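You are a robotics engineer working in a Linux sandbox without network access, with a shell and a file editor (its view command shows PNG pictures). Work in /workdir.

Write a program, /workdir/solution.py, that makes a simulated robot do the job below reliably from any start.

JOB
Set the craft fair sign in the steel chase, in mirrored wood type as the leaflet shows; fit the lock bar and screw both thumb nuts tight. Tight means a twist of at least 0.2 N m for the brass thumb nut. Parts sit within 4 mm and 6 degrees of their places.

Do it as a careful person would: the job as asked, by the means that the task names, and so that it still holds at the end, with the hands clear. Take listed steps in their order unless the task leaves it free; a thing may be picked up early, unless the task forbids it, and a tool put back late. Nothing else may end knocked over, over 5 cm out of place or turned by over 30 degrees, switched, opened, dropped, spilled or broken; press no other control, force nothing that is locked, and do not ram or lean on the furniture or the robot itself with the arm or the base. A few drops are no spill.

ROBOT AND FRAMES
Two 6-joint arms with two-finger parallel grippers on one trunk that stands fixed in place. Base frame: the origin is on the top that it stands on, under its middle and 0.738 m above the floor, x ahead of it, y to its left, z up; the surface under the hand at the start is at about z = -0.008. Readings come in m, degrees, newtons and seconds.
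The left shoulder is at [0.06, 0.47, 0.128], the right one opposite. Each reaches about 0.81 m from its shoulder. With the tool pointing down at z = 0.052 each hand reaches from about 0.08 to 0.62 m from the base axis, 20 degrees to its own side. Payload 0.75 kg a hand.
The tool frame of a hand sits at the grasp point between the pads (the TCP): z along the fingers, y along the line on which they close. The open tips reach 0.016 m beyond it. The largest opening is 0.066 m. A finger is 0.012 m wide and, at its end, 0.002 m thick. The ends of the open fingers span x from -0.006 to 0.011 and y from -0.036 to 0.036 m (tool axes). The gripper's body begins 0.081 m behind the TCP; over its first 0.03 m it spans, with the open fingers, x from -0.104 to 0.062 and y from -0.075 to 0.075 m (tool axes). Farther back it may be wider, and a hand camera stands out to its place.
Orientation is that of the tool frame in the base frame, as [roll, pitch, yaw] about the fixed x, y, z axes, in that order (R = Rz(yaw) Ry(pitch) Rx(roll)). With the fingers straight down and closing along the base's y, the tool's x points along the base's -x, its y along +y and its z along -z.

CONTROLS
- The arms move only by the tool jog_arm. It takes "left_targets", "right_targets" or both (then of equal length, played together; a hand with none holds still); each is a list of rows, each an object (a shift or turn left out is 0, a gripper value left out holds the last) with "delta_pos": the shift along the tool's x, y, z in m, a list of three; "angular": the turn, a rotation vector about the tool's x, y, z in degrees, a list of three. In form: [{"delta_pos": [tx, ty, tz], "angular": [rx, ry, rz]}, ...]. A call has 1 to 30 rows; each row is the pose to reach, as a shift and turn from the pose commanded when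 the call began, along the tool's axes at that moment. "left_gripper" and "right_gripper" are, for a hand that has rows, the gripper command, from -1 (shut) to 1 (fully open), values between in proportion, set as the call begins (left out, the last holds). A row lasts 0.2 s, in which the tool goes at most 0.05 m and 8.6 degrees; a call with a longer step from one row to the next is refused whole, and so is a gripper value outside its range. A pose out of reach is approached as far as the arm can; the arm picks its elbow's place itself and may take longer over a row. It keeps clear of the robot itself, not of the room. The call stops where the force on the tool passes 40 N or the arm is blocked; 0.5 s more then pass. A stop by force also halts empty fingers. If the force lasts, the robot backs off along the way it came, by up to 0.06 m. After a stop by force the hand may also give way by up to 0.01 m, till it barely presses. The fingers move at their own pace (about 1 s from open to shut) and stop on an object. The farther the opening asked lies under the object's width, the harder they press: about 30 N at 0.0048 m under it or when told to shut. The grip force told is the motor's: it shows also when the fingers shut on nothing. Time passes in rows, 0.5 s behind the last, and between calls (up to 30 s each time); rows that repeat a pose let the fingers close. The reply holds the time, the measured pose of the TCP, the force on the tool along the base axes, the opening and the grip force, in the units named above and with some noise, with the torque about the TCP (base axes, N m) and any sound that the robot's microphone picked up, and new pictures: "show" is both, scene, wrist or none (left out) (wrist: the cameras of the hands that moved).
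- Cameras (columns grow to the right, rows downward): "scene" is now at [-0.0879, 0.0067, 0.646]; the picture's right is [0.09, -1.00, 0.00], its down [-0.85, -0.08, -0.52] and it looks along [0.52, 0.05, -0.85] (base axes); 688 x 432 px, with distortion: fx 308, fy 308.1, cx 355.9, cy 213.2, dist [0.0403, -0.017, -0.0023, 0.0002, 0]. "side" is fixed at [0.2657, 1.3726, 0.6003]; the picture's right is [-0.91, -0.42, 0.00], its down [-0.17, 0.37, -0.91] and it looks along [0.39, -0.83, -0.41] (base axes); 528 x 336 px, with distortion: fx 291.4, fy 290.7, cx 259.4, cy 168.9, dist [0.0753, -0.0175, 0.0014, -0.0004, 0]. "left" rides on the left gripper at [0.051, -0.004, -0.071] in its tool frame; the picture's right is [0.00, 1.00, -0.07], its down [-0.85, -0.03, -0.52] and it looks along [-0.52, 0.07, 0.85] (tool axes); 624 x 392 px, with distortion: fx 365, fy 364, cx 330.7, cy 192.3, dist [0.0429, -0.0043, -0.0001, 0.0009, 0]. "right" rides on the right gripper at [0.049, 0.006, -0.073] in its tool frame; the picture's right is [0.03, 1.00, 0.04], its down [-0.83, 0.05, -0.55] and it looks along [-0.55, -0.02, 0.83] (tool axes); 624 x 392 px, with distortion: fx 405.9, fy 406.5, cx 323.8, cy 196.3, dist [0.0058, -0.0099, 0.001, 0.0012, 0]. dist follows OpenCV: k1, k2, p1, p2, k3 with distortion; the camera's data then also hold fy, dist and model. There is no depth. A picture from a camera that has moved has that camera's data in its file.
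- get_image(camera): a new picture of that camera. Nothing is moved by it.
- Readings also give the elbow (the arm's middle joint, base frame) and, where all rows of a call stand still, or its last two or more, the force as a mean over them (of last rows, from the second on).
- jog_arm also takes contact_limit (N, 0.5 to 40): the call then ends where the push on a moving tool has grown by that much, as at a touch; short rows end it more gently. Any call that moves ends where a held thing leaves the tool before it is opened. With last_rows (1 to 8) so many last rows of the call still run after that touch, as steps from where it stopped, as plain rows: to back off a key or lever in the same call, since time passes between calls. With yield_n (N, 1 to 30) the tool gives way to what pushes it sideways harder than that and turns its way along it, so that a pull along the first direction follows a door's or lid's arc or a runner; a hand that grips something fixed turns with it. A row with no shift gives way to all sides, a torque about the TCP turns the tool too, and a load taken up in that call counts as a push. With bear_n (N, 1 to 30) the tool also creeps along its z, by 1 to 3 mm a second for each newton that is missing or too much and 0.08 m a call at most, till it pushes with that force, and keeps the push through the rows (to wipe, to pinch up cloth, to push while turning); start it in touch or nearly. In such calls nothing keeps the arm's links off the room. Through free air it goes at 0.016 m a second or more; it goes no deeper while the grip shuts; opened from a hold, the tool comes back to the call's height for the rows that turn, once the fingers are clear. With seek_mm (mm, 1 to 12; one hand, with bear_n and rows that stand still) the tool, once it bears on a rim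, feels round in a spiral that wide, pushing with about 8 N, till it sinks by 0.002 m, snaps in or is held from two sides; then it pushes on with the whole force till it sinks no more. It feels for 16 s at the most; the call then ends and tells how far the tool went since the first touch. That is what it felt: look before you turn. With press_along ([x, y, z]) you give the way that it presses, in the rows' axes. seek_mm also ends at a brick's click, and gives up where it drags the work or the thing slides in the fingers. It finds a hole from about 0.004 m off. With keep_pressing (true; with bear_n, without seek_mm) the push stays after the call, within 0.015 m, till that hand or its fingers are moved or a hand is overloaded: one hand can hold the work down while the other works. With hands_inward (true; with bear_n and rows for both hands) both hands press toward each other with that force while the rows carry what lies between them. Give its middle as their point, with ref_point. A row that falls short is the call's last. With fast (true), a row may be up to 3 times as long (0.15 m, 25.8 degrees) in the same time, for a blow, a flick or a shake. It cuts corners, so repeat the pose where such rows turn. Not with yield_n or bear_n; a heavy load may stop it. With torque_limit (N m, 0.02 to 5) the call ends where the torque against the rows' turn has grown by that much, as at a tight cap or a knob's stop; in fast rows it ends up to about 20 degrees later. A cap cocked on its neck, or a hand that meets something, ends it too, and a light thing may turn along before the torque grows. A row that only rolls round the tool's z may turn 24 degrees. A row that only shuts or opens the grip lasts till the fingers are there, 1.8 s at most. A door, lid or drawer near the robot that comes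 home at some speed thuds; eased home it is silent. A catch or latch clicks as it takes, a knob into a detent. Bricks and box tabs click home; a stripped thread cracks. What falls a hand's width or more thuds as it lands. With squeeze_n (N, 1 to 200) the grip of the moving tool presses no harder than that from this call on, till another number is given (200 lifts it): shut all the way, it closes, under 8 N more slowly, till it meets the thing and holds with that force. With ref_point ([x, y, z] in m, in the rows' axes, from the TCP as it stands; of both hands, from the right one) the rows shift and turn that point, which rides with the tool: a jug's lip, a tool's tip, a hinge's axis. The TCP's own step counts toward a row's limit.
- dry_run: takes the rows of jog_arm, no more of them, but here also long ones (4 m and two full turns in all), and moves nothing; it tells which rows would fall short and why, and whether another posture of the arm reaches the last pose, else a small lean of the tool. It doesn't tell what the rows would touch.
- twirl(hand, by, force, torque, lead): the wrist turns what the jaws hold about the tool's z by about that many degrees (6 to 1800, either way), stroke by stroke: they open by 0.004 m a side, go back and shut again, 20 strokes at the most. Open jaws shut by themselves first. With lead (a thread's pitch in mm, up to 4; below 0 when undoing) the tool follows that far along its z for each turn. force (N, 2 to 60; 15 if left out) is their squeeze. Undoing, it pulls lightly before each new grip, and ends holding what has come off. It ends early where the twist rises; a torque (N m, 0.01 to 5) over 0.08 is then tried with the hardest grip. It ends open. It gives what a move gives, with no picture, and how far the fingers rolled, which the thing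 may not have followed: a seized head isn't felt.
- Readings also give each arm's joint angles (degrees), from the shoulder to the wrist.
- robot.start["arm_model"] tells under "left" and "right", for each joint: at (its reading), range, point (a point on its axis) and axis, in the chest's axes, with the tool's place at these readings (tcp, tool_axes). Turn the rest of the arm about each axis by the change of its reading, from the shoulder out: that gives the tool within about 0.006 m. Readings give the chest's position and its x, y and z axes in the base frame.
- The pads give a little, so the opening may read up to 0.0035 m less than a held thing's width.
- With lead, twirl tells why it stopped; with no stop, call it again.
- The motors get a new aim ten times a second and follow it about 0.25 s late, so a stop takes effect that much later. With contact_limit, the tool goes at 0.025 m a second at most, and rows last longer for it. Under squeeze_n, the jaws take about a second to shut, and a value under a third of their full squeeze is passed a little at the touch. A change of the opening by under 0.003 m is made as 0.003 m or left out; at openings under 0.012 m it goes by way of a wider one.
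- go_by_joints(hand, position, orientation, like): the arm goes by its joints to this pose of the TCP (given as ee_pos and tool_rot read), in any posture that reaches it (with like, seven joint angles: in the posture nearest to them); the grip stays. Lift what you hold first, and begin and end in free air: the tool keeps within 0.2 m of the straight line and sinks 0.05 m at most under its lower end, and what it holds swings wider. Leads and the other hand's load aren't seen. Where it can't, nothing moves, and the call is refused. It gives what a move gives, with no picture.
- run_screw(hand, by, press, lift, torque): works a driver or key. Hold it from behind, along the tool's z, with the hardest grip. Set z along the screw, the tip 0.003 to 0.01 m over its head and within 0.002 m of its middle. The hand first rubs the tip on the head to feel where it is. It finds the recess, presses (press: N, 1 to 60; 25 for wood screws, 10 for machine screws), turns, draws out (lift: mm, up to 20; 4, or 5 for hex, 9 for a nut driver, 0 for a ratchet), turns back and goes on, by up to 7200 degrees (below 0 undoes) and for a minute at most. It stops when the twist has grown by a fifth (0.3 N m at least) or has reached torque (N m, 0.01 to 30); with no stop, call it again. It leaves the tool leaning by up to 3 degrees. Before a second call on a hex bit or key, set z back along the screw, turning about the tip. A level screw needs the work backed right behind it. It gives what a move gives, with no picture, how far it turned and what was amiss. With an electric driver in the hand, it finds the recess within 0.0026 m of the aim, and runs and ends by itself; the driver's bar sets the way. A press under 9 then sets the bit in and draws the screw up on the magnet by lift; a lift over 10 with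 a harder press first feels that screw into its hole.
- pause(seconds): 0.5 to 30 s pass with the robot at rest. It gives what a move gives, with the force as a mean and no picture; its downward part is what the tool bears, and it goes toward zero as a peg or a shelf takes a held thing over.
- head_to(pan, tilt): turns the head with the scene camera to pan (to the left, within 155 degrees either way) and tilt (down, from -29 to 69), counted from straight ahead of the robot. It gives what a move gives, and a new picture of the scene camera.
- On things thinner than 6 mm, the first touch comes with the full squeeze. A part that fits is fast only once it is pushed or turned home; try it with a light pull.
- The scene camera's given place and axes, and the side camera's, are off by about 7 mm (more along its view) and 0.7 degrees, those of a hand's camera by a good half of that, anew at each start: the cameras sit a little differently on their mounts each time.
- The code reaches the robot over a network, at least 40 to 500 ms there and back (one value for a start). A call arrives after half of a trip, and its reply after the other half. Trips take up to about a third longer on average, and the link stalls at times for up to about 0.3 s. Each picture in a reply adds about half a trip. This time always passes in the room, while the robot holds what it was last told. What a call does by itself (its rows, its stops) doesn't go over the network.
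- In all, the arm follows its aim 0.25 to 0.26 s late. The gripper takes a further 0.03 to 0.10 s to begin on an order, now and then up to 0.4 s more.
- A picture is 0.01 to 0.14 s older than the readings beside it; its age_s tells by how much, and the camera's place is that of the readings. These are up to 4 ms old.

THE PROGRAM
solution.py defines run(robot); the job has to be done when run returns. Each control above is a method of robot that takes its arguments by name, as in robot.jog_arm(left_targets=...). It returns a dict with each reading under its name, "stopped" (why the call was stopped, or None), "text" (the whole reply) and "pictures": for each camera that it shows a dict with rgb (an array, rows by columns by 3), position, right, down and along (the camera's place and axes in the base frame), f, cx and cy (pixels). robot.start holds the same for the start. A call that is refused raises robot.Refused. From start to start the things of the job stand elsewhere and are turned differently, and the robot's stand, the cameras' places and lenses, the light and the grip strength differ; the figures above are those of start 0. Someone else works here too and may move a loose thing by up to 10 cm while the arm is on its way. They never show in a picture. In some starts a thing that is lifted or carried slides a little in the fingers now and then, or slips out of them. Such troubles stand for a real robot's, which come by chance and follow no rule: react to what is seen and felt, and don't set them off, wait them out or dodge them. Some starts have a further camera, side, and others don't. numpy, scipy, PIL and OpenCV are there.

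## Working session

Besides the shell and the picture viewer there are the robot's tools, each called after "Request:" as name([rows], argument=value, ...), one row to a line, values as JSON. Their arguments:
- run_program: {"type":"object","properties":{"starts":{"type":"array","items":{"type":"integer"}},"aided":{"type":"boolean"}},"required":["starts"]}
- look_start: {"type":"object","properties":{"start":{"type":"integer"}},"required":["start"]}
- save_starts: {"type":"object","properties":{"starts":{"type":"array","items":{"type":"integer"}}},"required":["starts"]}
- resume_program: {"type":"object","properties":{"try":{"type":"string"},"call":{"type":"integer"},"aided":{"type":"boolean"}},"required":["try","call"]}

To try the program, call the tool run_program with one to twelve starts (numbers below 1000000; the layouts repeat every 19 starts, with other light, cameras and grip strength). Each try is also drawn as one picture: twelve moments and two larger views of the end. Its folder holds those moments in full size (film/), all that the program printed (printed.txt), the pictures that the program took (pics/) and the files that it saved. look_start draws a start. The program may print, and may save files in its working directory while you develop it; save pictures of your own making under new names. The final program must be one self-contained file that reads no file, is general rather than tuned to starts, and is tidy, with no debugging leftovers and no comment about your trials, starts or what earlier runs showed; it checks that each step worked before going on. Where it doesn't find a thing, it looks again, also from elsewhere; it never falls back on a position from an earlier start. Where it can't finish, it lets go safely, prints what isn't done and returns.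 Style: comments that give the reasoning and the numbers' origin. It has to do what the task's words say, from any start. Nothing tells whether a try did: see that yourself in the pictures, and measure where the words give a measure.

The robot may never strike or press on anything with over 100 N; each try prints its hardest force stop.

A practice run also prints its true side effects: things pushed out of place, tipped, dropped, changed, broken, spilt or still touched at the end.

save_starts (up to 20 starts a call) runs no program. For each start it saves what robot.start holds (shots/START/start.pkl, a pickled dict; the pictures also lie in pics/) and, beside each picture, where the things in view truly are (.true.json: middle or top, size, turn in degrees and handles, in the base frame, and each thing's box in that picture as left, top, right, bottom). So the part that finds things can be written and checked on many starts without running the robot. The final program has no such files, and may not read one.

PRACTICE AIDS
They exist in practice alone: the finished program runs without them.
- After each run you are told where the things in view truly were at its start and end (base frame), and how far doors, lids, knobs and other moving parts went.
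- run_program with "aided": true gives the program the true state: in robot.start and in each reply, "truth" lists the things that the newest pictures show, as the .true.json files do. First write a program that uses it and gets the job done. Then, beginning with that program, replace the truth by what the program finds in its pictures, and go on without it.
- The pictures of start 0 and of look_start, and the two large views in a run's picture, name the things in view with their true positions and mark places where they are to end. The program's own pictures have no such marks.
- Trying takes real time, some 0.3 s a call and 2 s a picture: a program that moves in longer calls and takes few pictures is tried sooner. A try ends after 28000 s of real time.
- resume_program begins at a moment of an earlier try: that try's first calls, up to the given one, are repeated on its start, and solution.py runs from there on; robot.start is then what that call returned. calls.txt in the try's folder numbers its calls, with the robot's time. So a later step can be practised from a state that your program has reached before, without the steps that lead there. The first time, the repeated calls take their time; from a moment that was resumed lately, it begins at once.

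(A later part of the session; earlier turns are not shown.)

```bash
cd /workdir && ls . src dev runs && wc -l src/*
```

```text
.:
build.sh
dev
exp
lay.py
mont.py
pics
runs
shots
solution.py
src
start0
v

dev:
lib.py
rec.py
show.py
t.py
t_find.py
t_glyph.py
t_loc.py

runs:
002_start0
003_start5
005_start0
005_start2
005_start5
006_start19
007_start19
008_start10
008_start12
008_start15
008_start16
008_start6
008_start7
009_start4
010_start4

src:
00_header.py
10_geometry.py
20_kinematics.py
30_view.py
40_locate.py
50_parts.py
55_find.py
60_arm.py
65_bench.py
70_shop.py
75_type.py
90_run.py
   21 src/00_header.py
   96 src/10_geometry.py
   75 src/20_kinematics.py
  180 src/30_view.py
  194 src/40_locate.py
  218 src/50_parts.py
  232 src/55_find.py
  176 src/60_arm.py
  117 src/65_bench.py
  120 src/70_shop.py
  232 src/75_type.py
    9 src/90_run.py
 1670 total
```

```bash
cd /workdir && cat src/00_header.py src/10_geometry.py src/20_kinematics.py src/60_arm.py
```

```text
"""Sets the craft fair sign: ten blocks of wood type, the lock bar and two thumb nuts.

The arms' readings are off by millimetres and degrees, the line of type has 3 mm of play and the
bar 0.3 mm. So all is measured with the hands' cameras against the grid printed on the work board:
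each picture tells where the hand truly is, and outlines fitted to the pictures tell where the
parts are, on the bench and in the fingers.

Lengths are in mm and poses are 4 x 4 matrices. Unless told otherwise they are in the board's
frame: origin in the middle of its top, x away from the robot, y to the left, z up.
"""

import contextlib
import copy
import functools
import itertools
from dataclasses import dataclass, field, replace

import cv2
import numpy as np
from scipy.ndimage import gaussian_filter1d
from scipy.spatial.transform import Rotation
# ------------------------------------------------------------------------------------------------
# Geometry
# ------------------------------------------------------------------------------------------------

X, Y, Z = np.eye(3)
DEGREE = np.pi / 180
norm = np.linalg.norm


def frame(axes, origin):
    pose = np.eye(4)
    pose[:3, :3], pose[:3, 3] = axes, origin
    return pose


def shift(x, y, z):
    return frame(np.eye(3), (x, y, z))


def spin(vector):
    return cv2.Rodrigues(np.array(vector, float))[0]


def turn(axis, degrees):
    return frame(spin(axis * degrees * DEGREE), 0)


def inverse(pose):
    return frame(pose[:3, :3].T, -pose[:3, 3] @ pose[:3, :3])


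def carry(pose, points):
    """Points given in a pose's own axes, in the frame that the pose is given in."""
    return np.asarray(points, float) @ pose[:3, :3].T + pose[:3, 3]


def moved(pose, offset):
    return frame(pose[:3, :3], pose[:3, 3] + offset)


def nudge(pose, step):
    """A step is a shift and a turn (radians) about the pose's own origin, in the parent's axes."""
    return frame(spin(step[3:6]) @ pose[:3, :3], pose[:3, 3] + step[:3])


def gap(start, end):
    """The step from one pose to another."""
    rotation = Rotation.from_matrix(end[:3, :3] @ start[:3, :3].T)
    return np.r_[end[:3, 3] - start[:3, 3], rotation.as_rotvec()]


def apart(one, other):
    """The distance and the angle, in degrees, between two poses."""
    step = gap(one, other)
    return norm(step[:3]), norm(step[3:]) / DEGREE


def unit(vectors):
    return vectors / np.maximum(norm(vectors, axis=-1, keepdims=True), 1e-12)


def angle(one, other):
    return np.arccos(np.clip(unit(one) @ unit(other), -1, 1)) / DEGREE


def aligned(pose, direction, wanted):
    """The pose turned the shortest way about its origin so that a direction becomes another."""
    return nudge(pose, np.r_[0, 0, 0, unit(np.cross(direction, wanted)) * angle(direction, wanted) * DEGREE])


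def box_distance(points, low, high):
    """How far points lie outside a box; negative inside."""
    beyond = np.maximum(low - points, points - high)
    return norm(np.maximum(beyond, 0), axis=-1) + np.minimum(beyond.max(axis=-1), 0)


def lattice(low, high, spacing):
    """Points that fill a box, its faces and corners included."""
    steps = [np.linspace(a, b, int(np.ceil((b - a) / spacing)) + 1) for a, b in zip(low, high)]
    return np.array(list(itertools.product(*steps)))


def sample_lines(lines, spacing):
    """Points along straight lines, clear of the corners, and the lines' directions there."""
    points, tangents = [], []
    for start, end in np.array(lines, float):
        count = max(1, int(norm(end - start) / spacing))
        points.append(np.linspace(start, end, count + 2)[1:-1])
        tangents.append(np.tile(unit(end - start), (count, 1)))
    return np.vstack(points), np.vstack(tangents)


def sample_circle(centre, radius, count):
    around = np.linspace(0, 2 * np.pi, count, endpoint=False)
    outward = np.c_[np.cos(around), np.sin(around), np.zeros(count)]
    return centre + radius * outward, np.cross(Z, outward)
# ------------------------------------------------------------------------------------------------
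# The arms' build
# ------------------------------------------------------------------------------------------------

# Link lengths as robot.start["arm_model"] gives them. Joints are counted from the shoulder out
# (waist, shoulder, elbow, forearm roll, wrist pitch, hand roll) and are in degrees.
UPPER_ARM = np.array([59.55, 0, 300])
FOREARM = 300
HAND = 199.7
# Inside the joints' ranges, and clear of the straight elbow and wrist, where the arm locks up.
JOINT_LOW = np.array([-165, -60, 30, -120, 20, -165])
JOINT_HIGH = np.array([165, 65, 150, 120, 119, 165])


class Linkage:
    """The ideal arm in the robot's base frame. Side is 1 for the left arm, -1 for the right."""

    def __init__(self, side):
        self.sense = -side
        self.shoulder = np.array([60, 470 * side, 128.0])

    def chain(self, joints):
        """The tool's pose, and each joint's axis and a point on it."""
        roll = self.sense * Z
        links = zip(joints, (roll, Y, Y, roll, Y, roll), (0 * Z, UPPER_ARM, FOREARM * Z, 0 * Z, 0 * Z, HAND * Z))
        rotation, place, axes, pivots = np.eye(3), self.shoulder, [], []
        for joint, axis, link in links:
            axes.append(rotation @ axis)
            pivots.append(place)
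            rotation = rotation @ spin(axis * joint * DEGREE)
            place = place + rotation @ link
        return frame(rotation, place), np.array(axes), np.array(pivots)

    def tool(self, joints):
        return self.chain(joints)[0]

    def joints(self, tool):
        """The joints for a pose, elbow up. A pose out of reach gives a straight elbow."""
        wrist = tool[:3, 3] - HAND * tool[:3, 2] - self.shoulder
        upper, crank = norm(UPPER_ARM), np.arctan2(UPPER_ARM[0], UPPER_ARM[2])
        bend = np.arccos(np.clip((wrist @ wrist - upper**2 - FOREARM**2) / (2 * upper * FOREARM), -1, 1))
        lean = np.arctan2(norm(wrist[:2]), wrist[2])
        lean -= np.arctan2(FOREARM * np.sin(bend), upper + FOREARM * np.cos(bend))
        waist = np.arctan2(wrist[1], wrist[0])
        rest = (spin(Z * waist) @ spin(Y * (lean + bend))).T @ tool[:3, :3]
        return np.degrees([
            self.sense * waist, lean - crank, bend + crank,
            self.sense * np.arctan2(rest[1, 2], rest[0, 2]),
            np.arccos(np.clip(rest[2, 2], -1, 1)),
            self.sense * np.arctan2(rest[2, 1], -rest[2, 0])])

    def loads(self, joints):
        """The torque of the arm's weight on each joint in N m, with some 8 N for each link."""
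        tool, axes, pivots = self.chain(joints)
        ends = np.vstack([pivots[1:4], tool[:3, 3]])
        levers = (ends[1:] + ends[:-1])[:, None] / 2 - pivots
        carried = np.arange(6) <= np.array([[1], [2], [4]])
        return ((np.cross(levers, -0.008 * Z) * axes).sum(axis=2) * carried).sum(axis=0)

    @staticmethod
    def friction(joints):
        """How far each joint sags from its command, and how far it trails it when it moves.

        Both are read minus commanded angles, fitted to the level reach of the two links in m.
        """
        upper = (spin(Y * joints[1] * DEGREE) @ UPPER_ARM)[0] / 1000
        fore = FOREARM / 1000 * np.sin((joints[1] + joints[2]) * DEGREE)
        sag = np.array([0, 2.8 * upper + 2.1 * fore, 1.4 * fore, 0, 0, 0])
        trail = np.array([0.18, 0.2 + 1.9 * abs(upper + fore / 2), 0.43, 0.17, 0.25, 0.17])
        return sag, trail


def joint_room(joints):
    """How many degrees are left to the nearest limit; negative beyond it."""
    return min((joints - JOINT_LOW).min(), (JOINT_HIGH - joints).min())
# ------------------------------------------------------------------------------------------------
# Moving the arms
# ------------------------------------------------------------------------------------------------

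FULL_OPENING = 66
FINGERTIP = np.array([PAD_MIDDLE, 0, TIP])
TOOL_DOWN = turn(Y, 180)


class Stuck(Exception):
    """The job can't go on; the message tells what isn't done."""


class Rig:
    """The robot and its newest readings."""

    def __init__(self, robot):
        self.robot, self.reply = robot, robot.start
        self.arms = [Arm(self, "left", 1), Arm(self, "right", -1)]

    def call(self, control, **arguments):
        self.reply = getattr(self.robot, control)(**arguments)
        return self.reply

    def jog(self, commands, openings=None, **options):
        """Plays the commanded poses of one arm or both together; False if the robot stopped short."""
        count = max(map(len, commands.values()))
        for first in range(0, count, 30):
            arguments = {f"{arm.name}_gripper": 2 * width / FULL_OPENING - 1 for arm, width in (openings or {}).items()}
            for arm, poses in commands.items():
                poses = (poses + count * poses[-1:])[first:min(first + 30, count)]
                steps = [gap(np.eye(4), inverse(arm.command) @ pose) for pose in poses]
                arguments[f"{arm.name}_targets"] = [
                    {"delta_pos": (step[:3] / 1000).tolist(), "angular": (step[3:] / DEGREE).tolist()} for step in steps]
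                arm.command = poses[-1]
            reply = self.call("jog_arm", **arguments, **options)
            if reply["stopped"] or "out of reach" in reply["text"]:
                for arm in commands:
                    arm.lose_command()
                return False
        return True


def eased(count):
    """Shares of a way for so many rows, with a soft start and end."""
    time = np.arange(1, int(count) + 1) / int(count)
    return time**2 * (3 - 2 * time)


class Arm:
    """Moves a hand to true poses. Rows count from the commanded pose, so that is kept track of."""

    def __init__(self, rig, name, side):
        self.rig, self.name, self.side = rig, name, side
        self.linkage = Linkage(side)
        self.locator = Locator(self.linkage)
        self.command, self.in_step = self.reading, False

    @property
    def reading(self):
        axes = Rotation.from_euler("xyz", self.rig.reply[f"{self.name}_tool_rot"], degrees=True).as_matrix()
        return frame(axes, 1000 * np.array(self.rig.reply[f"{self.name}_ee_pos"]))

    @property
    def joints(self):
        return self.linkage.joints(self.reading)

    @property
    def pose(self):
        return self.locator.true_pose(self.reading)

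    @property
    def opening(self):
        return 1000 * self.rig.reply[f"{self.name}_width"]

    def joints_for(self, pose):
        return self.linkage.joints(self.locator.reading_for(pose))

    def rough_joints(self, pose):
        """Good to some degrees, which the joint limits allow for, and quick enough for planning."""
        return self.linkage.joints(inverse(self.locator.base) @ pose)

    def stretch(self, point):
        return norm((point - carry(self.locator.base, self.linkage.shoulder))[:2])

    def lose_command(self):
        """After the robot has changed the command by itself, it is known only roughly."""
        self.command = self.linkage.tool(self.joints - self.linkage.friction(self.joints)[0])
        self.in_step = False

    def regain_command(self):
        """A move by joints sets the command outright. It needs free air."""
        if not self.in_step:
            turned = Rotation.from_matrix(self.command[:3, :3]).as_euler("xyz", degrees=True)
            with contextlib.suppress(self.rig.robot.Refused):
                self.rig.call("go_by_joints", hand=self.name, position=(self.command[:3, 3] / 1000).tolist(),
                              orientation=turned.tolist(), like=np.insert(self.joints, 2, 0).tolist())
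                self.in_step = True

    def commands(self, path):
        """The commanded poses that take the joints along a path, ahead of it by sag and friction."""
        aim, at, poses = self.linkage.joints(self.command), self.joints, [self.command]
        for goal in path:
            sag, trail = self.linkage.friction(goal)
            way = np.sign(goal - at) * (abs(goal - at) > 0.05)
            lead = goal - sag + way * trail
            if len(path) == 1:
                # A correction: a joint that stuck short needs its command moved on in any case.
                lead = np.where(way * (lead - aim) > abs(goal - at), lead, aim + goal - at)
            aim, at = np.where(way, lead, aim), np.where(way, goal, at)
            last, step = poses[-1], gap(poses[-1], self.linkage.tool(aim))
            rows = int(max(norm(step[:3]) / 48, norm(step[3:]) / DEGREE / 8.3)) + 1
            poses += [nudge(last, step * (row + 1) / rows) for row in range(rows)]
        return poses[1:]

    def straight(self, targets, pace):
        """The joints' path along straight lines through poses, at about so many mm a row."""
        at, path = self.reading, []
        for target in map(self.locator.reading_for, targets):
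            distance, degrees = apart(at, target)
            shares = eased(3 + max(distance, 3 * degrees) / pace)
            path += [self.linkage.joints(nudge(at, share * gap(at, target))) for share in shares]
            at = target
        return path

    def swing(self, goal, outward=0, upward=0):
        """The joints' path to a goal, even in reach and height but for a bulge of so many mm."""
        start, shoulder = self.joints, self.linkage.shoulder
        ends = np.array([self.linkage.tool(joints)[:3, 3] - shoulder for joints in (start, goal)])
        length = norm(ends[1] - ends[0]) + 2 * (outward + upward)
        path = []
        for share in eased(4 + max(length / 22, abs(goal - start).max() / 5, (ends[0] - ends[1])[2] / 12)):
            pose, bulge = self.linkage.tool(start + share * (goal - start)), np.sin(np.pi * share)
            reach = np.interp(share, (0, 1), norm(ends[:, :2], axis=1)) + bulge * outward
            height = np.interp(share, (0, 1), ends[:, 2]) + bulge * upward
            pose[:3, 3] = shoulder + reach * unit((pose[:3, 3] - shoulder) * (1, 1, 0)) + height * Z
            path.append(self.linkage.joints(pose))
        return path

    def follow(self, path, opening=None, **options):
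        return self.rig.jog({self: self.commands(path)}, None if opening is None else {self: opening}, **options)

    def glide(self, *targets, pace=6, **options):
        return self.follow(self.straight(targets, pace), **options)

    def settle(self, target, level=0.6, height=1.2):
        """Brings the fingertips to within so many mm of where they are at the target.

        The joints stick and slip by a fifth of a degree, which is 2 mm from the shoulder but a
        third of that from the wrist. So the wrist takes up what is left.
        """
        for _ in range(5):
            pose = self.pose
            tip, wrist = carry(pose, FINGERTIP), carry(pose, -HAND * Z)
            error = carry(target, FINGERTIP) - tip
            twist = gap(pose, target)[3:] @ pose[:3, 2] / DEGREE
            if norm(error[:2]) < level and abs(error[2]) < height and abs(twist) < 1:
                return True
            goal = target
            if norm(error[:2]) < 3.5 and abs(error @ pose[:3, 2]) < 0.9 * height:
                goal = aligned(pose @ shift(0, 0, -HAND), tip - wrist, tip + error - wrist)
                goal = goal @ shift(0, 0, HAND) @ turn(Z, twist)
            self.follow([self.joints_for(goal)])
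        return False

    def grip(self, opening, **options):
        self.rig.jog({self: 2 * [self.command]}, {self: opening}, **options)

    def picture(self):
        self.rig.jog({self: [self.command]}, show="wrist")
        return View(self.rig.reply["pictures"][self.name], self.reading, self.opening)

    def look(self):
        view = self.picture()
        self.locator.locate(view)
        return view
```

```bash
cd /workdir && cat src/30_view.py src/40_locate.py
```

```text
# ------------------------------------------------------------------------------------------------
# Pictures, and fitting outlines to them
# ------------------------------------------------------------------------------------------------

# A finger in the tool frame, from its outline in the hand's pictures: the end of its pad runs
# between these two x at z = TIP, and its edges lead back from there in these directions.
TIP = 16
PAD_X = (-2.03, 7.62)
PAD_MIDDLE = sum(PAD_X) / 2
TIP_THICKNESS = 2.62
INNER_EDGE = np.array([-0.362, 0.101, -1])
OUTER_EDGE = np.array([0.2, 0.437, -1])


def finger_corners(opening, side):
    """The corners of one finger's outline as its camera sees it, from the outer edge to the inner."""
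    outer = np.array([PAD_X[1], opening / 2 + TIP_THICKNESS, TIP])
    inner = np.array([PAD_X[0], opening / 2, TIP])
    corners = [outer + 30 * OUTER_EDGE, outer, outer - TIP_THICKNESS * Y, inner, inner + 40 * INNER_EDGE]
    return np.array(corners) * (1, side, 1)


def pick(image, pixels):
    """The image's values at an array of pixels (rows x columns x 2)."""
    pixels = pixels.astype(np.float32)
    return cv2.remap(image, pixels[..., 0], pixels[..., 1], cv2.INTER_LINEAR)


def disc(size):
    return cv2.getStructuringElement(cv2.MORPH_ELLIPSE, (size, size))


class View:
    """A picture of a hand's camera, freed of distortion, with the readings that came with it."""

    def __init__(self, picture, reading, opening):
        self.reading, self.opening = reading, opening
        self.focal = np.array([picture["f"], picture.get("fy", picture["f"])])
        self.centre = np.array([picture["cx"], picture["cy"]])
        lens = np.vstack([np.c_[np.diag(self.focal), self.centre], Z])
        distortion = np.array(picture.get("dist", np.zeros(5)), float)
        raw = np.asarray(picture["rgb"], np.float32)
        self.rgb = cv2.undistort(raw, lens, distortion)
        inside = cv2.undistort(np.ones_like(raw[..., 0]), lens, distortion) > 0.99
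        self.free = cv2.erode(inside.astype(np.uint8), disc(7), borderValue=0)
        axes = Rotation.from_matrix(np.c_[picture["right"], picture["down"], picture["along"]]).as_matrix()
        # In the tool frame at first, and in the board's once the picture has been located.
        self.camera = inverse(reading) @ frame(axes, 1000 * np.array(picture["position"]))

    @property
    def eye(self):
        return self.camera[:3, 3]

    def tint(self):
        """The logarithms of green and of blue over red, which light and shade leave alone."""
        logarithm = np.log(cv2.GaussianBlur(self.rgb, (0, 0), 1.5) + 4)
        return logarithm[..., 1:] - logarithm[..., :1]

    def showing(self, rgb):
        """The same view with another image."""
        view = copy.copy(self)
        view.rgb = rgb.astype(np.float32)
        return view

    def project(self, points):
        local = (points - self.eye) @ self.camera[:3, :3]
        return local[..., :2] / np.maximum(local[..., 2:], 1) * self.focal + self.centre

    def rays(self, pixels):
        flat = (np.asarray(pixels) - self.centre) / self.focal
        return flat @ self.camera[:3, :2].T + self.camera[:3, 2]

    def hit(self, pixels, height):
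        """Where the pixels' rays meet a level plane."""
        rays = self.rays(pixels)
        return self.eye + rays * (height - self.eye[2]) / np.minimum(rays[..., 2:], -1e-3)

    def at(self, image, points):
        return pick(image, self.project(np.atleast_2d(points))[:, None])[:, 0]

    def shows(self, points):
        return self.at(self.free, points) > 0

    def mask_fingers(self):
        """Takes the fingers out of the free part of the picture; the camera is in the tool frame."""
        for side in (1, -1):
            corners = self.project(finger_corners(self.opening, side))
            corners[0] += 900 * unit(corners[0] - corners[1])
            corners[-1] += 900 * unit(corners[-1] - corners[-2])
            cv2.fillPoly(self.free, [corners.round().astype(np.int32)], 0)
            cv2.polylines(self.free, [corners.round().astype(np.int32)], True, 0, 9)

    def profiles(self, points, tangents, offsets):
        """The picture across an outline: its pixels, their normals (to its right) and the colours."""
        pixels = self.project(points)
        along = unit(self.project(points + 0.1 * tangents) - pixels)
        normals = along[:, ::-1] * (-1, 1)
        across = pixels[:, None] + offsets[:, None] * normals[:, None]
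        return pixels, normals, np.mean([pick(self.rgb, across + k * along[:, None]) for k in (-1.5, 0, 1.5)], axis=0)

    def edges(self, points, tangents, rising, reach):
        """The best edge within so many pixels of each point: its pixel, normal and weight (0 to 1).

        Where rising is set, the picture has to get brighter toward the right of the outline.
        """
        offsets = np.arange(-reach - 2, reach + 2.01, 0.5)
        pixels, normals, colours = self.profiles(points, tangents, offsets)
        change = 2 * gaussian_filter1d(colours, 1.6, axis=1, order=1, mode="nearest")
        steep = np.where(rising[:, None], change.sum(axis=2) / np.sqrt(3), norm(change, axis=2))
        merit = steep * np.exp(-0.5 * (offsets / reach) ** 2) * (abs(offsets) <= reach)
        merit *= pick(self.free, pixels[:, None] + offsets[:, None] * normals[:, None])
        offset, height = best_peaks(offsets, steep, merit)
        # At middle grey, grain makes steps of up to 1.5 levels a pixel, and from 6 on an edge counts
        # in full. In the shade less will do.
        height = height * 130 / (30 + np.clip(colours.mean(axis=(1, 2)), 0, 100))
        return pixels + offset[:, None] * normals, normals, np.clip((height - 1.5) / 4.5, 0, 1)

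    def pulls(self, points, pixels, normals):
        """How many pixels points lie off their edges, and the pixels that a shift of 1 mm makes up."""
        local = (points - self.eye) @ self.camera[:3, :3]
        scaled = normals * self.focal
        slope = np.c_[scaled, -(scaled * local[:, :2]).sum(axis=1) / local[:, 2]] / local[:, 2:]
        return ((pixels - self.project(points)) * normals).sum(axis=1), slope @ self.camera[:3, :3].T


def best_peaks(offsets, curves, merit):
    """The place and height of each curve's peak of greatest merit; the height is 0 if it has none."""
    left, middle, right = curves[:, :-2], curves[:, 1:-1], curves[:, 2:]
    merit = merit[:, 1:-1] * ((middle >= left) & (middle >= right))
    best = np.arange(len(curves)), merit.argmax(axis=1)
    between = (left - right)[best] / np.minimum((left - 2 * middle + right)[best], -1e-6) / 2
    place = offsets[best[1] + 1] + np.clip(between, -0.5, 0.5) * (offsets[1] - offsets[0])
    return place, middle[best] * (merit[best] > 0)


def robust_step(errors, slopes, weights, softness, stiffness, drift):
    """A least-squares step that gives little say to errors beyond softness (Cauchy weights).

    Stiffness holds the unknowns to their first guess, from which they have drifted so far. Returns
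    the step and the information in the errors. Neighbouring points share their errors, so each
    counts as if it were three times as rough as it is.
    """
    step = np.zeros(len(drift))
    for _ in range(5):
        say = weights / (softness**2 + (errors - slopes @ step) ** 2) / 9
        information = (slopes.T * say) @ slopes
        step = np.linalg.solve(information + stiffness, (slopes.T * say) @ errors - stiffness @ drift)
    return step, information


def camera_mount(views):
    """The camera's true pose in the tool frame, from the outline of the open fingers.

    The views have to show different things behind the fingers: in their upper quartile only the
    fingers stay dark. The given pose is off by some 4 mm and a third of a degree.
    """
    stack = views[0].showing(np.percentile([view.rgb for view in views], 75, axis=0))
    given = stack.camera
    lines = []
    for side in (1, -1):
        corners = finger_corners(stack.opening, side)
        lines += [corners[k:k + 2][::side] for k in (0, 2, 3)]
    points, tangents = sample_lines(lines, 1.4)
    stiffness = np.diag(np.repeat([4, 0.3 * DEGREE], 3) ** -2.0)
    for reach in (50, 40, 30, 20, 12, 8, 5, 3, 3):
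        offsets = np.arange(-reach - 4, reach + 4.01, 0.5)
        pixels, normals, colours = stack.profiles(points, tangents, offsets)
        grey = colours.mean(axis=2)
        steep = gaussian_filter1d(grey, 1.6, axis=1, order=1, mode="nearest")
        inside = np.roll(grey, 7, axis=1)
        merit = np.minimum(steep, 4) / (inside + 4) ** 2 * (inside > 0) * (abs(offsets) <= reach)
        offset, height = best_peaks(offsets, steep, merit)
        pixels = pixels + offset[:, None] * normals
        weights = (height > 1) * pick(stack.free, pixels[:, None])[:, 0]
        errors, slopes = stack.pulls(points, pixels, normals)
        slopes = -np.c_[slopes, np.cross(points - stack.eye, slopes)]
        step, _ = robust_step(errors, slopes, weights, reach / 8, stiffness, gap(given, stack.camera))
        stack.camera = nudge(stack.camera, step)
    return stack.camera
# ------------------------------------------------------------------------------------------------
# Where a hand truly is
# ------------------------------------------------------------------------------------------------

# The work board: half its size, half the size of its blue face, and the pitch of the grid, which
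# has a crossing in the middle. The table lies one board's thickness lower.
BOARD = np.array([170, 430])
BLUE_FACE = np.array([164, 424])
PITCH = 50
TABLE = -12
# Blue over red (see View.tint) is over 0.35 on the board and under 0.15 on steel.
BLUE = 0.25


def blue_mask(view):
    return ((view.tint[..., 1] > BLUE) & (view.tint[..., 0] > 0) & (view.rgb[..., 2] > 25)) * view.free


def grid_pixels(view):
    """Pixels in the middle of thin bright lines on blue, and the lines' directions."""
    blue = cv2.erode(blue_mask(view), disc(11)) > 0
    if not blue.any():
        return np.zeros((2, 0, 2))
    light = np.log(cv2.GaussianBlur(view.rgb @ np.float32([0.4, 0.45, 0.15]), (0, 0), 1.5) + 3)
    dx, dy = (cv2.Sobel(light, -1, *order, scale=1 / 8) for order in ((1, 0), (0, 1)))
    dxx, dxy, dyy = (cv2.Sobel(light, -1, *order, scale=1 / 4) for order in ((2, 0), (1, 1), (0, 2)))
    across = np.arctan2(cv2.GaussianBlur(-2 * dxy, (0, 0), 1), cv2.GaussianBlur(dyy - dxx, (0, 0), 1)) / 2
    nx, ny = np.cos(across), np.sin(across)
    bend = dxx * nx * nx + 2 * dxy * nx * ny + dyy * ny * ny
    crest = -(dx * nx + dy * ny) / np.minimum(bend, -1e-9)
    ridge = blue & (bend < -3.5 * np.median(abs(bend[blue]))) & (abs(crest) < 0.6)
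    _, labels, sizes, _ = cv2.connectedComponentsWithStats(ridge.astype(np.uint8))
    ridge &= (sizes[:, 2:4].max(axis=1) >= 12)[labels]
    normals = np.c_[nx[ridge], ny[ridge]]
    return np.argwhere(ridge)[:, ::-1] + crest[ridge, None] * normals, normals[:, ::-1] * (-1, 1)


class Locator:
    """Turns an arm's readings into true poses: a Kalman filter that each picture corrects.

    Its state is the board's place (x, y, z, turn), each joint's offset, each joint's give under
    load, a fixed step in the tool frame, and a local step for what these leave over, which fades
    as the hand moves on.
    """

    PLACE, OFFSETS, GIVE, FIXED, LOCAL = slice(0, 4), slice(4, 10), slice(10, 16), slice(16, 22), slice(22, 28)
    SPREAD = np.r_[60, 60, 8, 5 * DEGREE, [2.2] * 6, 0.01, 0.12, 0.25, 0.6, 0.6, 0.01,
                   np.repeat([1, 0.3 * DEGREE, 0.9, 0.25 * DEGREE], 3)]

    def __init__(self, linkage):
        self.linkage = linkage
        self.state = np.zeros(len(self.SPREAD))
        # Till it has been seen, the board is taken to lie in the middle of what the arms reach.
        self.state[:2] = 370, 100
        self.covariance = None
        self.mount = None
        self.last_reading = np.eye(4)

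    @property
    def base(self):
        """The pose of the robot's base frame."""
        return self._base(self.state)

    def _base(self, state):
        return inverse(frame(spin(Z * state[self.PLACE][3]), state[self.PLACE][:3]))

    def _kept(self, reading):
        distance, degrees = apart(self.last_reading, reading)
        return 0.98 * np.exp(-distance / 200 - degrees / 90)

    def true_pose(self, reading, state=None):
        state = self.state if state is None else state
        joints = self.linkage.joints(reading)
        actual = joints + state[self.OFFSETS] + state[self.GIVE] * self.linkage.loads(joints)
        # Out of reach the ideal arm falls short of the reading; that remainder is kept.
        remainder = inverse(self.linkage.tool(joints)) @ reading
        tool = self._base(state) @ self.linkage.tool(actual) @ nudge(remainder, state[self.FIXED])
        return nudge(tool, self._kept(reading) * state[self.LOCAL])

    def reading_for(self, pose):
        reading = inverse(self.base) @ pose
        for _ in range(3):
            reading = reading @ inverse(self.true_pose(reading)) @ pose
        return reading

    def _slopes(self, reading):
        pose = self.true_pose(reading)
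        steps = [gap(pose, self.true_pose(reading, self.state + change)) for change in np.diag(self.SPREAD / 100)]
        return np.transpose(steps) * 100 / self.SPREAD

    def _forget(self, views):
        """The joints are off by degrees, but so that the fingertips are off by millimetres only."""
        slopes = np.vstack([self._slopes(view.reading)[:3] for view in views])
        slopes[:, self.PLACE] = 0
        self.covariance = np.linalg.inv(np.diag(self.SPREAD**-2.0) + slopes.T @ slopes / (7**2 * len(views)))

    def calibrate(self, views):
        """Finds the camera's mount and the board in views taken with open fingers; True if it did."""
        self.mount = camera_mount(views)
        for view in views:
            view.camera = self.mount
            view.mask_fingers()
        views = sorted(views, key=lambda view: -blue_mask(view).sum(dtype=int))
        self._forget(views)
        located = [view for view in views if self.locate(view)]
        if len(located) < 2:
            return False
        # So far the origin is just some crossing of the grid. The edges of the blue face tell which.
        self.state[:3] = carry(inverse(self.base), self._middle(located))
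        self._forget(views)
        for view in 2 * views:
            self.locate(view)
        return True

    @staticmethod
    def _middle(views):
        places, votes = [], []
        for view in views:
            rows, columns = 6 * np.argwhere(view.free[::6, ::6]).T
            places.append(view.hit(np.c_[columns, rows], 0)[:, :2])
            # Parts hide some of the board, so what isn't blue counts for less.
            votes.append(np.where(blue_mask(view)[rows, columns], 1, -0.5))
        places, votes = np.vstack(places), np.concatenate(votes)
        crossings = lattice((-300, -600, 0), (300, 600, 0), PITCH)
        return max(crossings, key=lambda middle: votes[(abs(places - middle[:2]) < BLUE_FACE).all(axis=1)].sum())

    def locate(self, view):
        """Gives the view its camera's true pose and learns from it; False if it shows no grid."""
        kept = self._kept(view.reading)
        self.last_reading = view.reading
        self.state[self.LOCAL] *= kept
        self.covariance[self.LOCAL] *= kept
        self.covariance[:, self.LOCAL] *= kept
        self.covariance[self.LOCAL, self.LOCAL] += (1 - kept**2) * np.diag(self.SPREAD[self.LOCAL] ** 2)

        view.camera = self.mount
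        view.mask_fingers()
        expected, slopes = self.true_pose(view.reading), self._slopes(view.reading)
        doubt = slopes @ self.covariance @ slopes.T
        found = self._match_grid(view, expected, doubt)
        if found:
            tool, information = found
            gain = self.covariance @ slopes.T
            for _ in range(3):
                self.state += gain @ np.linalg.solve(doubt, gap(self.true_pose(view.reading), tool))
            self.covariance -= gain @ information @ np.linalg.solve(np.eye(6) + doubt @ information, gain.T)
            self.covariance = (self.covariance + self.covariance.T) / 2
        view.camera = self.true_pose(view.reading) @ self.mount
        return bool(found)

    def _match_grid(self, view, expected, doubt):
        """The tool's pose that puts the lines in the picture on the grid, and how sure it is."""
        pixels, along = grid_pixels(view)
        if len(pixels) < 60:
            return None
        view.camera = expected @ self.mount
        across = abs(view.hit(pixels + along, 0) - view.hit(pixels, 0))[:, :2].argmin(axis=1)
        stiffness = np.linalg.inv(doubt)

        def refine(tool, hold, softnesses):
            for softness in softnesses:
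                view.camera = tool @ self.mount
                points = view.hit(pixels, 0)
                points += np.eye(3)[across] * (PITCH * np.round(points / PITCH) - points)
                normals = unit(view.project(points + np.eye(3)[1 - across]) - view.project(points))[:, ::-1] * (-1, 1)
                errors, slopes = view.pulls(points, pixels, normals)
                slopes = -np.c_[slopes, np.cross(points - tool[:3, 3], slopes)]
                step, information = robust_step(errors, slopes, 1, softness, hold, gap(expected, tool))
                tool = nudge(tool, step)
            return tool, information, np.mean(abs(errors) < 1.2)

        tool = nudge(expected, self._coarse_step(view, expected, doubt, pixels, across))
        tool = refine(tool, np.linalg.inv(4 * doubt + np.diag([900, 900, 0, 0, 0, 0])), (6, 3, 1))[0]
        cells = [moved(tool, cell) for cell in lattice((-PITCH, -PITCH, 0), (PITCH, PITCH, 0), PITCH)]

        def surprise(pose):
            return gap(expected, pose) @ stiffness @ gap(expected, pose)

        tool, information, share = refine(min(cells, key=surprise), stiffness, (0.7, 0.5))
        return (tool, information) if share > 0.6 and surprise(tool) < 100 else None

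    @staticmethod
    def _coarse_step(view, expected, doubt, pixels, across):
        """Tries many tilts and heights and keeps that at which the lines repeat best at the pitch."""
        steps = np.random.default_rng(0).multivariate_normal(np.zeros(6), 1.5 * doubt, 800)
        steps[:, :2] = 0
        rotations = Rotation.from_rotvec(steps[:, 3:]).as_matrix()
        some = slice(None, None, 1 + len(pixels) // 250)
        eyes = (rotations @ (view.eye - expected[:3, 3]) + expected[:3, 3] + steps[:, :3])[..., None]
        rays = rotations @ view.rays(pixels[some]).T
        places = (eyes - rays * eyes[:, 2:] / rays[:, 2:])[:, :2]
        beats = (np.exp(2j * np.pi * places / PITCH) * np.eye(2)[across[some]].T).sum(axis=2)
        best = abs(beats).sum(axis=1).argmax()
        return np.r_[-np.angle(beats[best]) * PITCH / (2 * np.pi), steps[best, 2:]]
```

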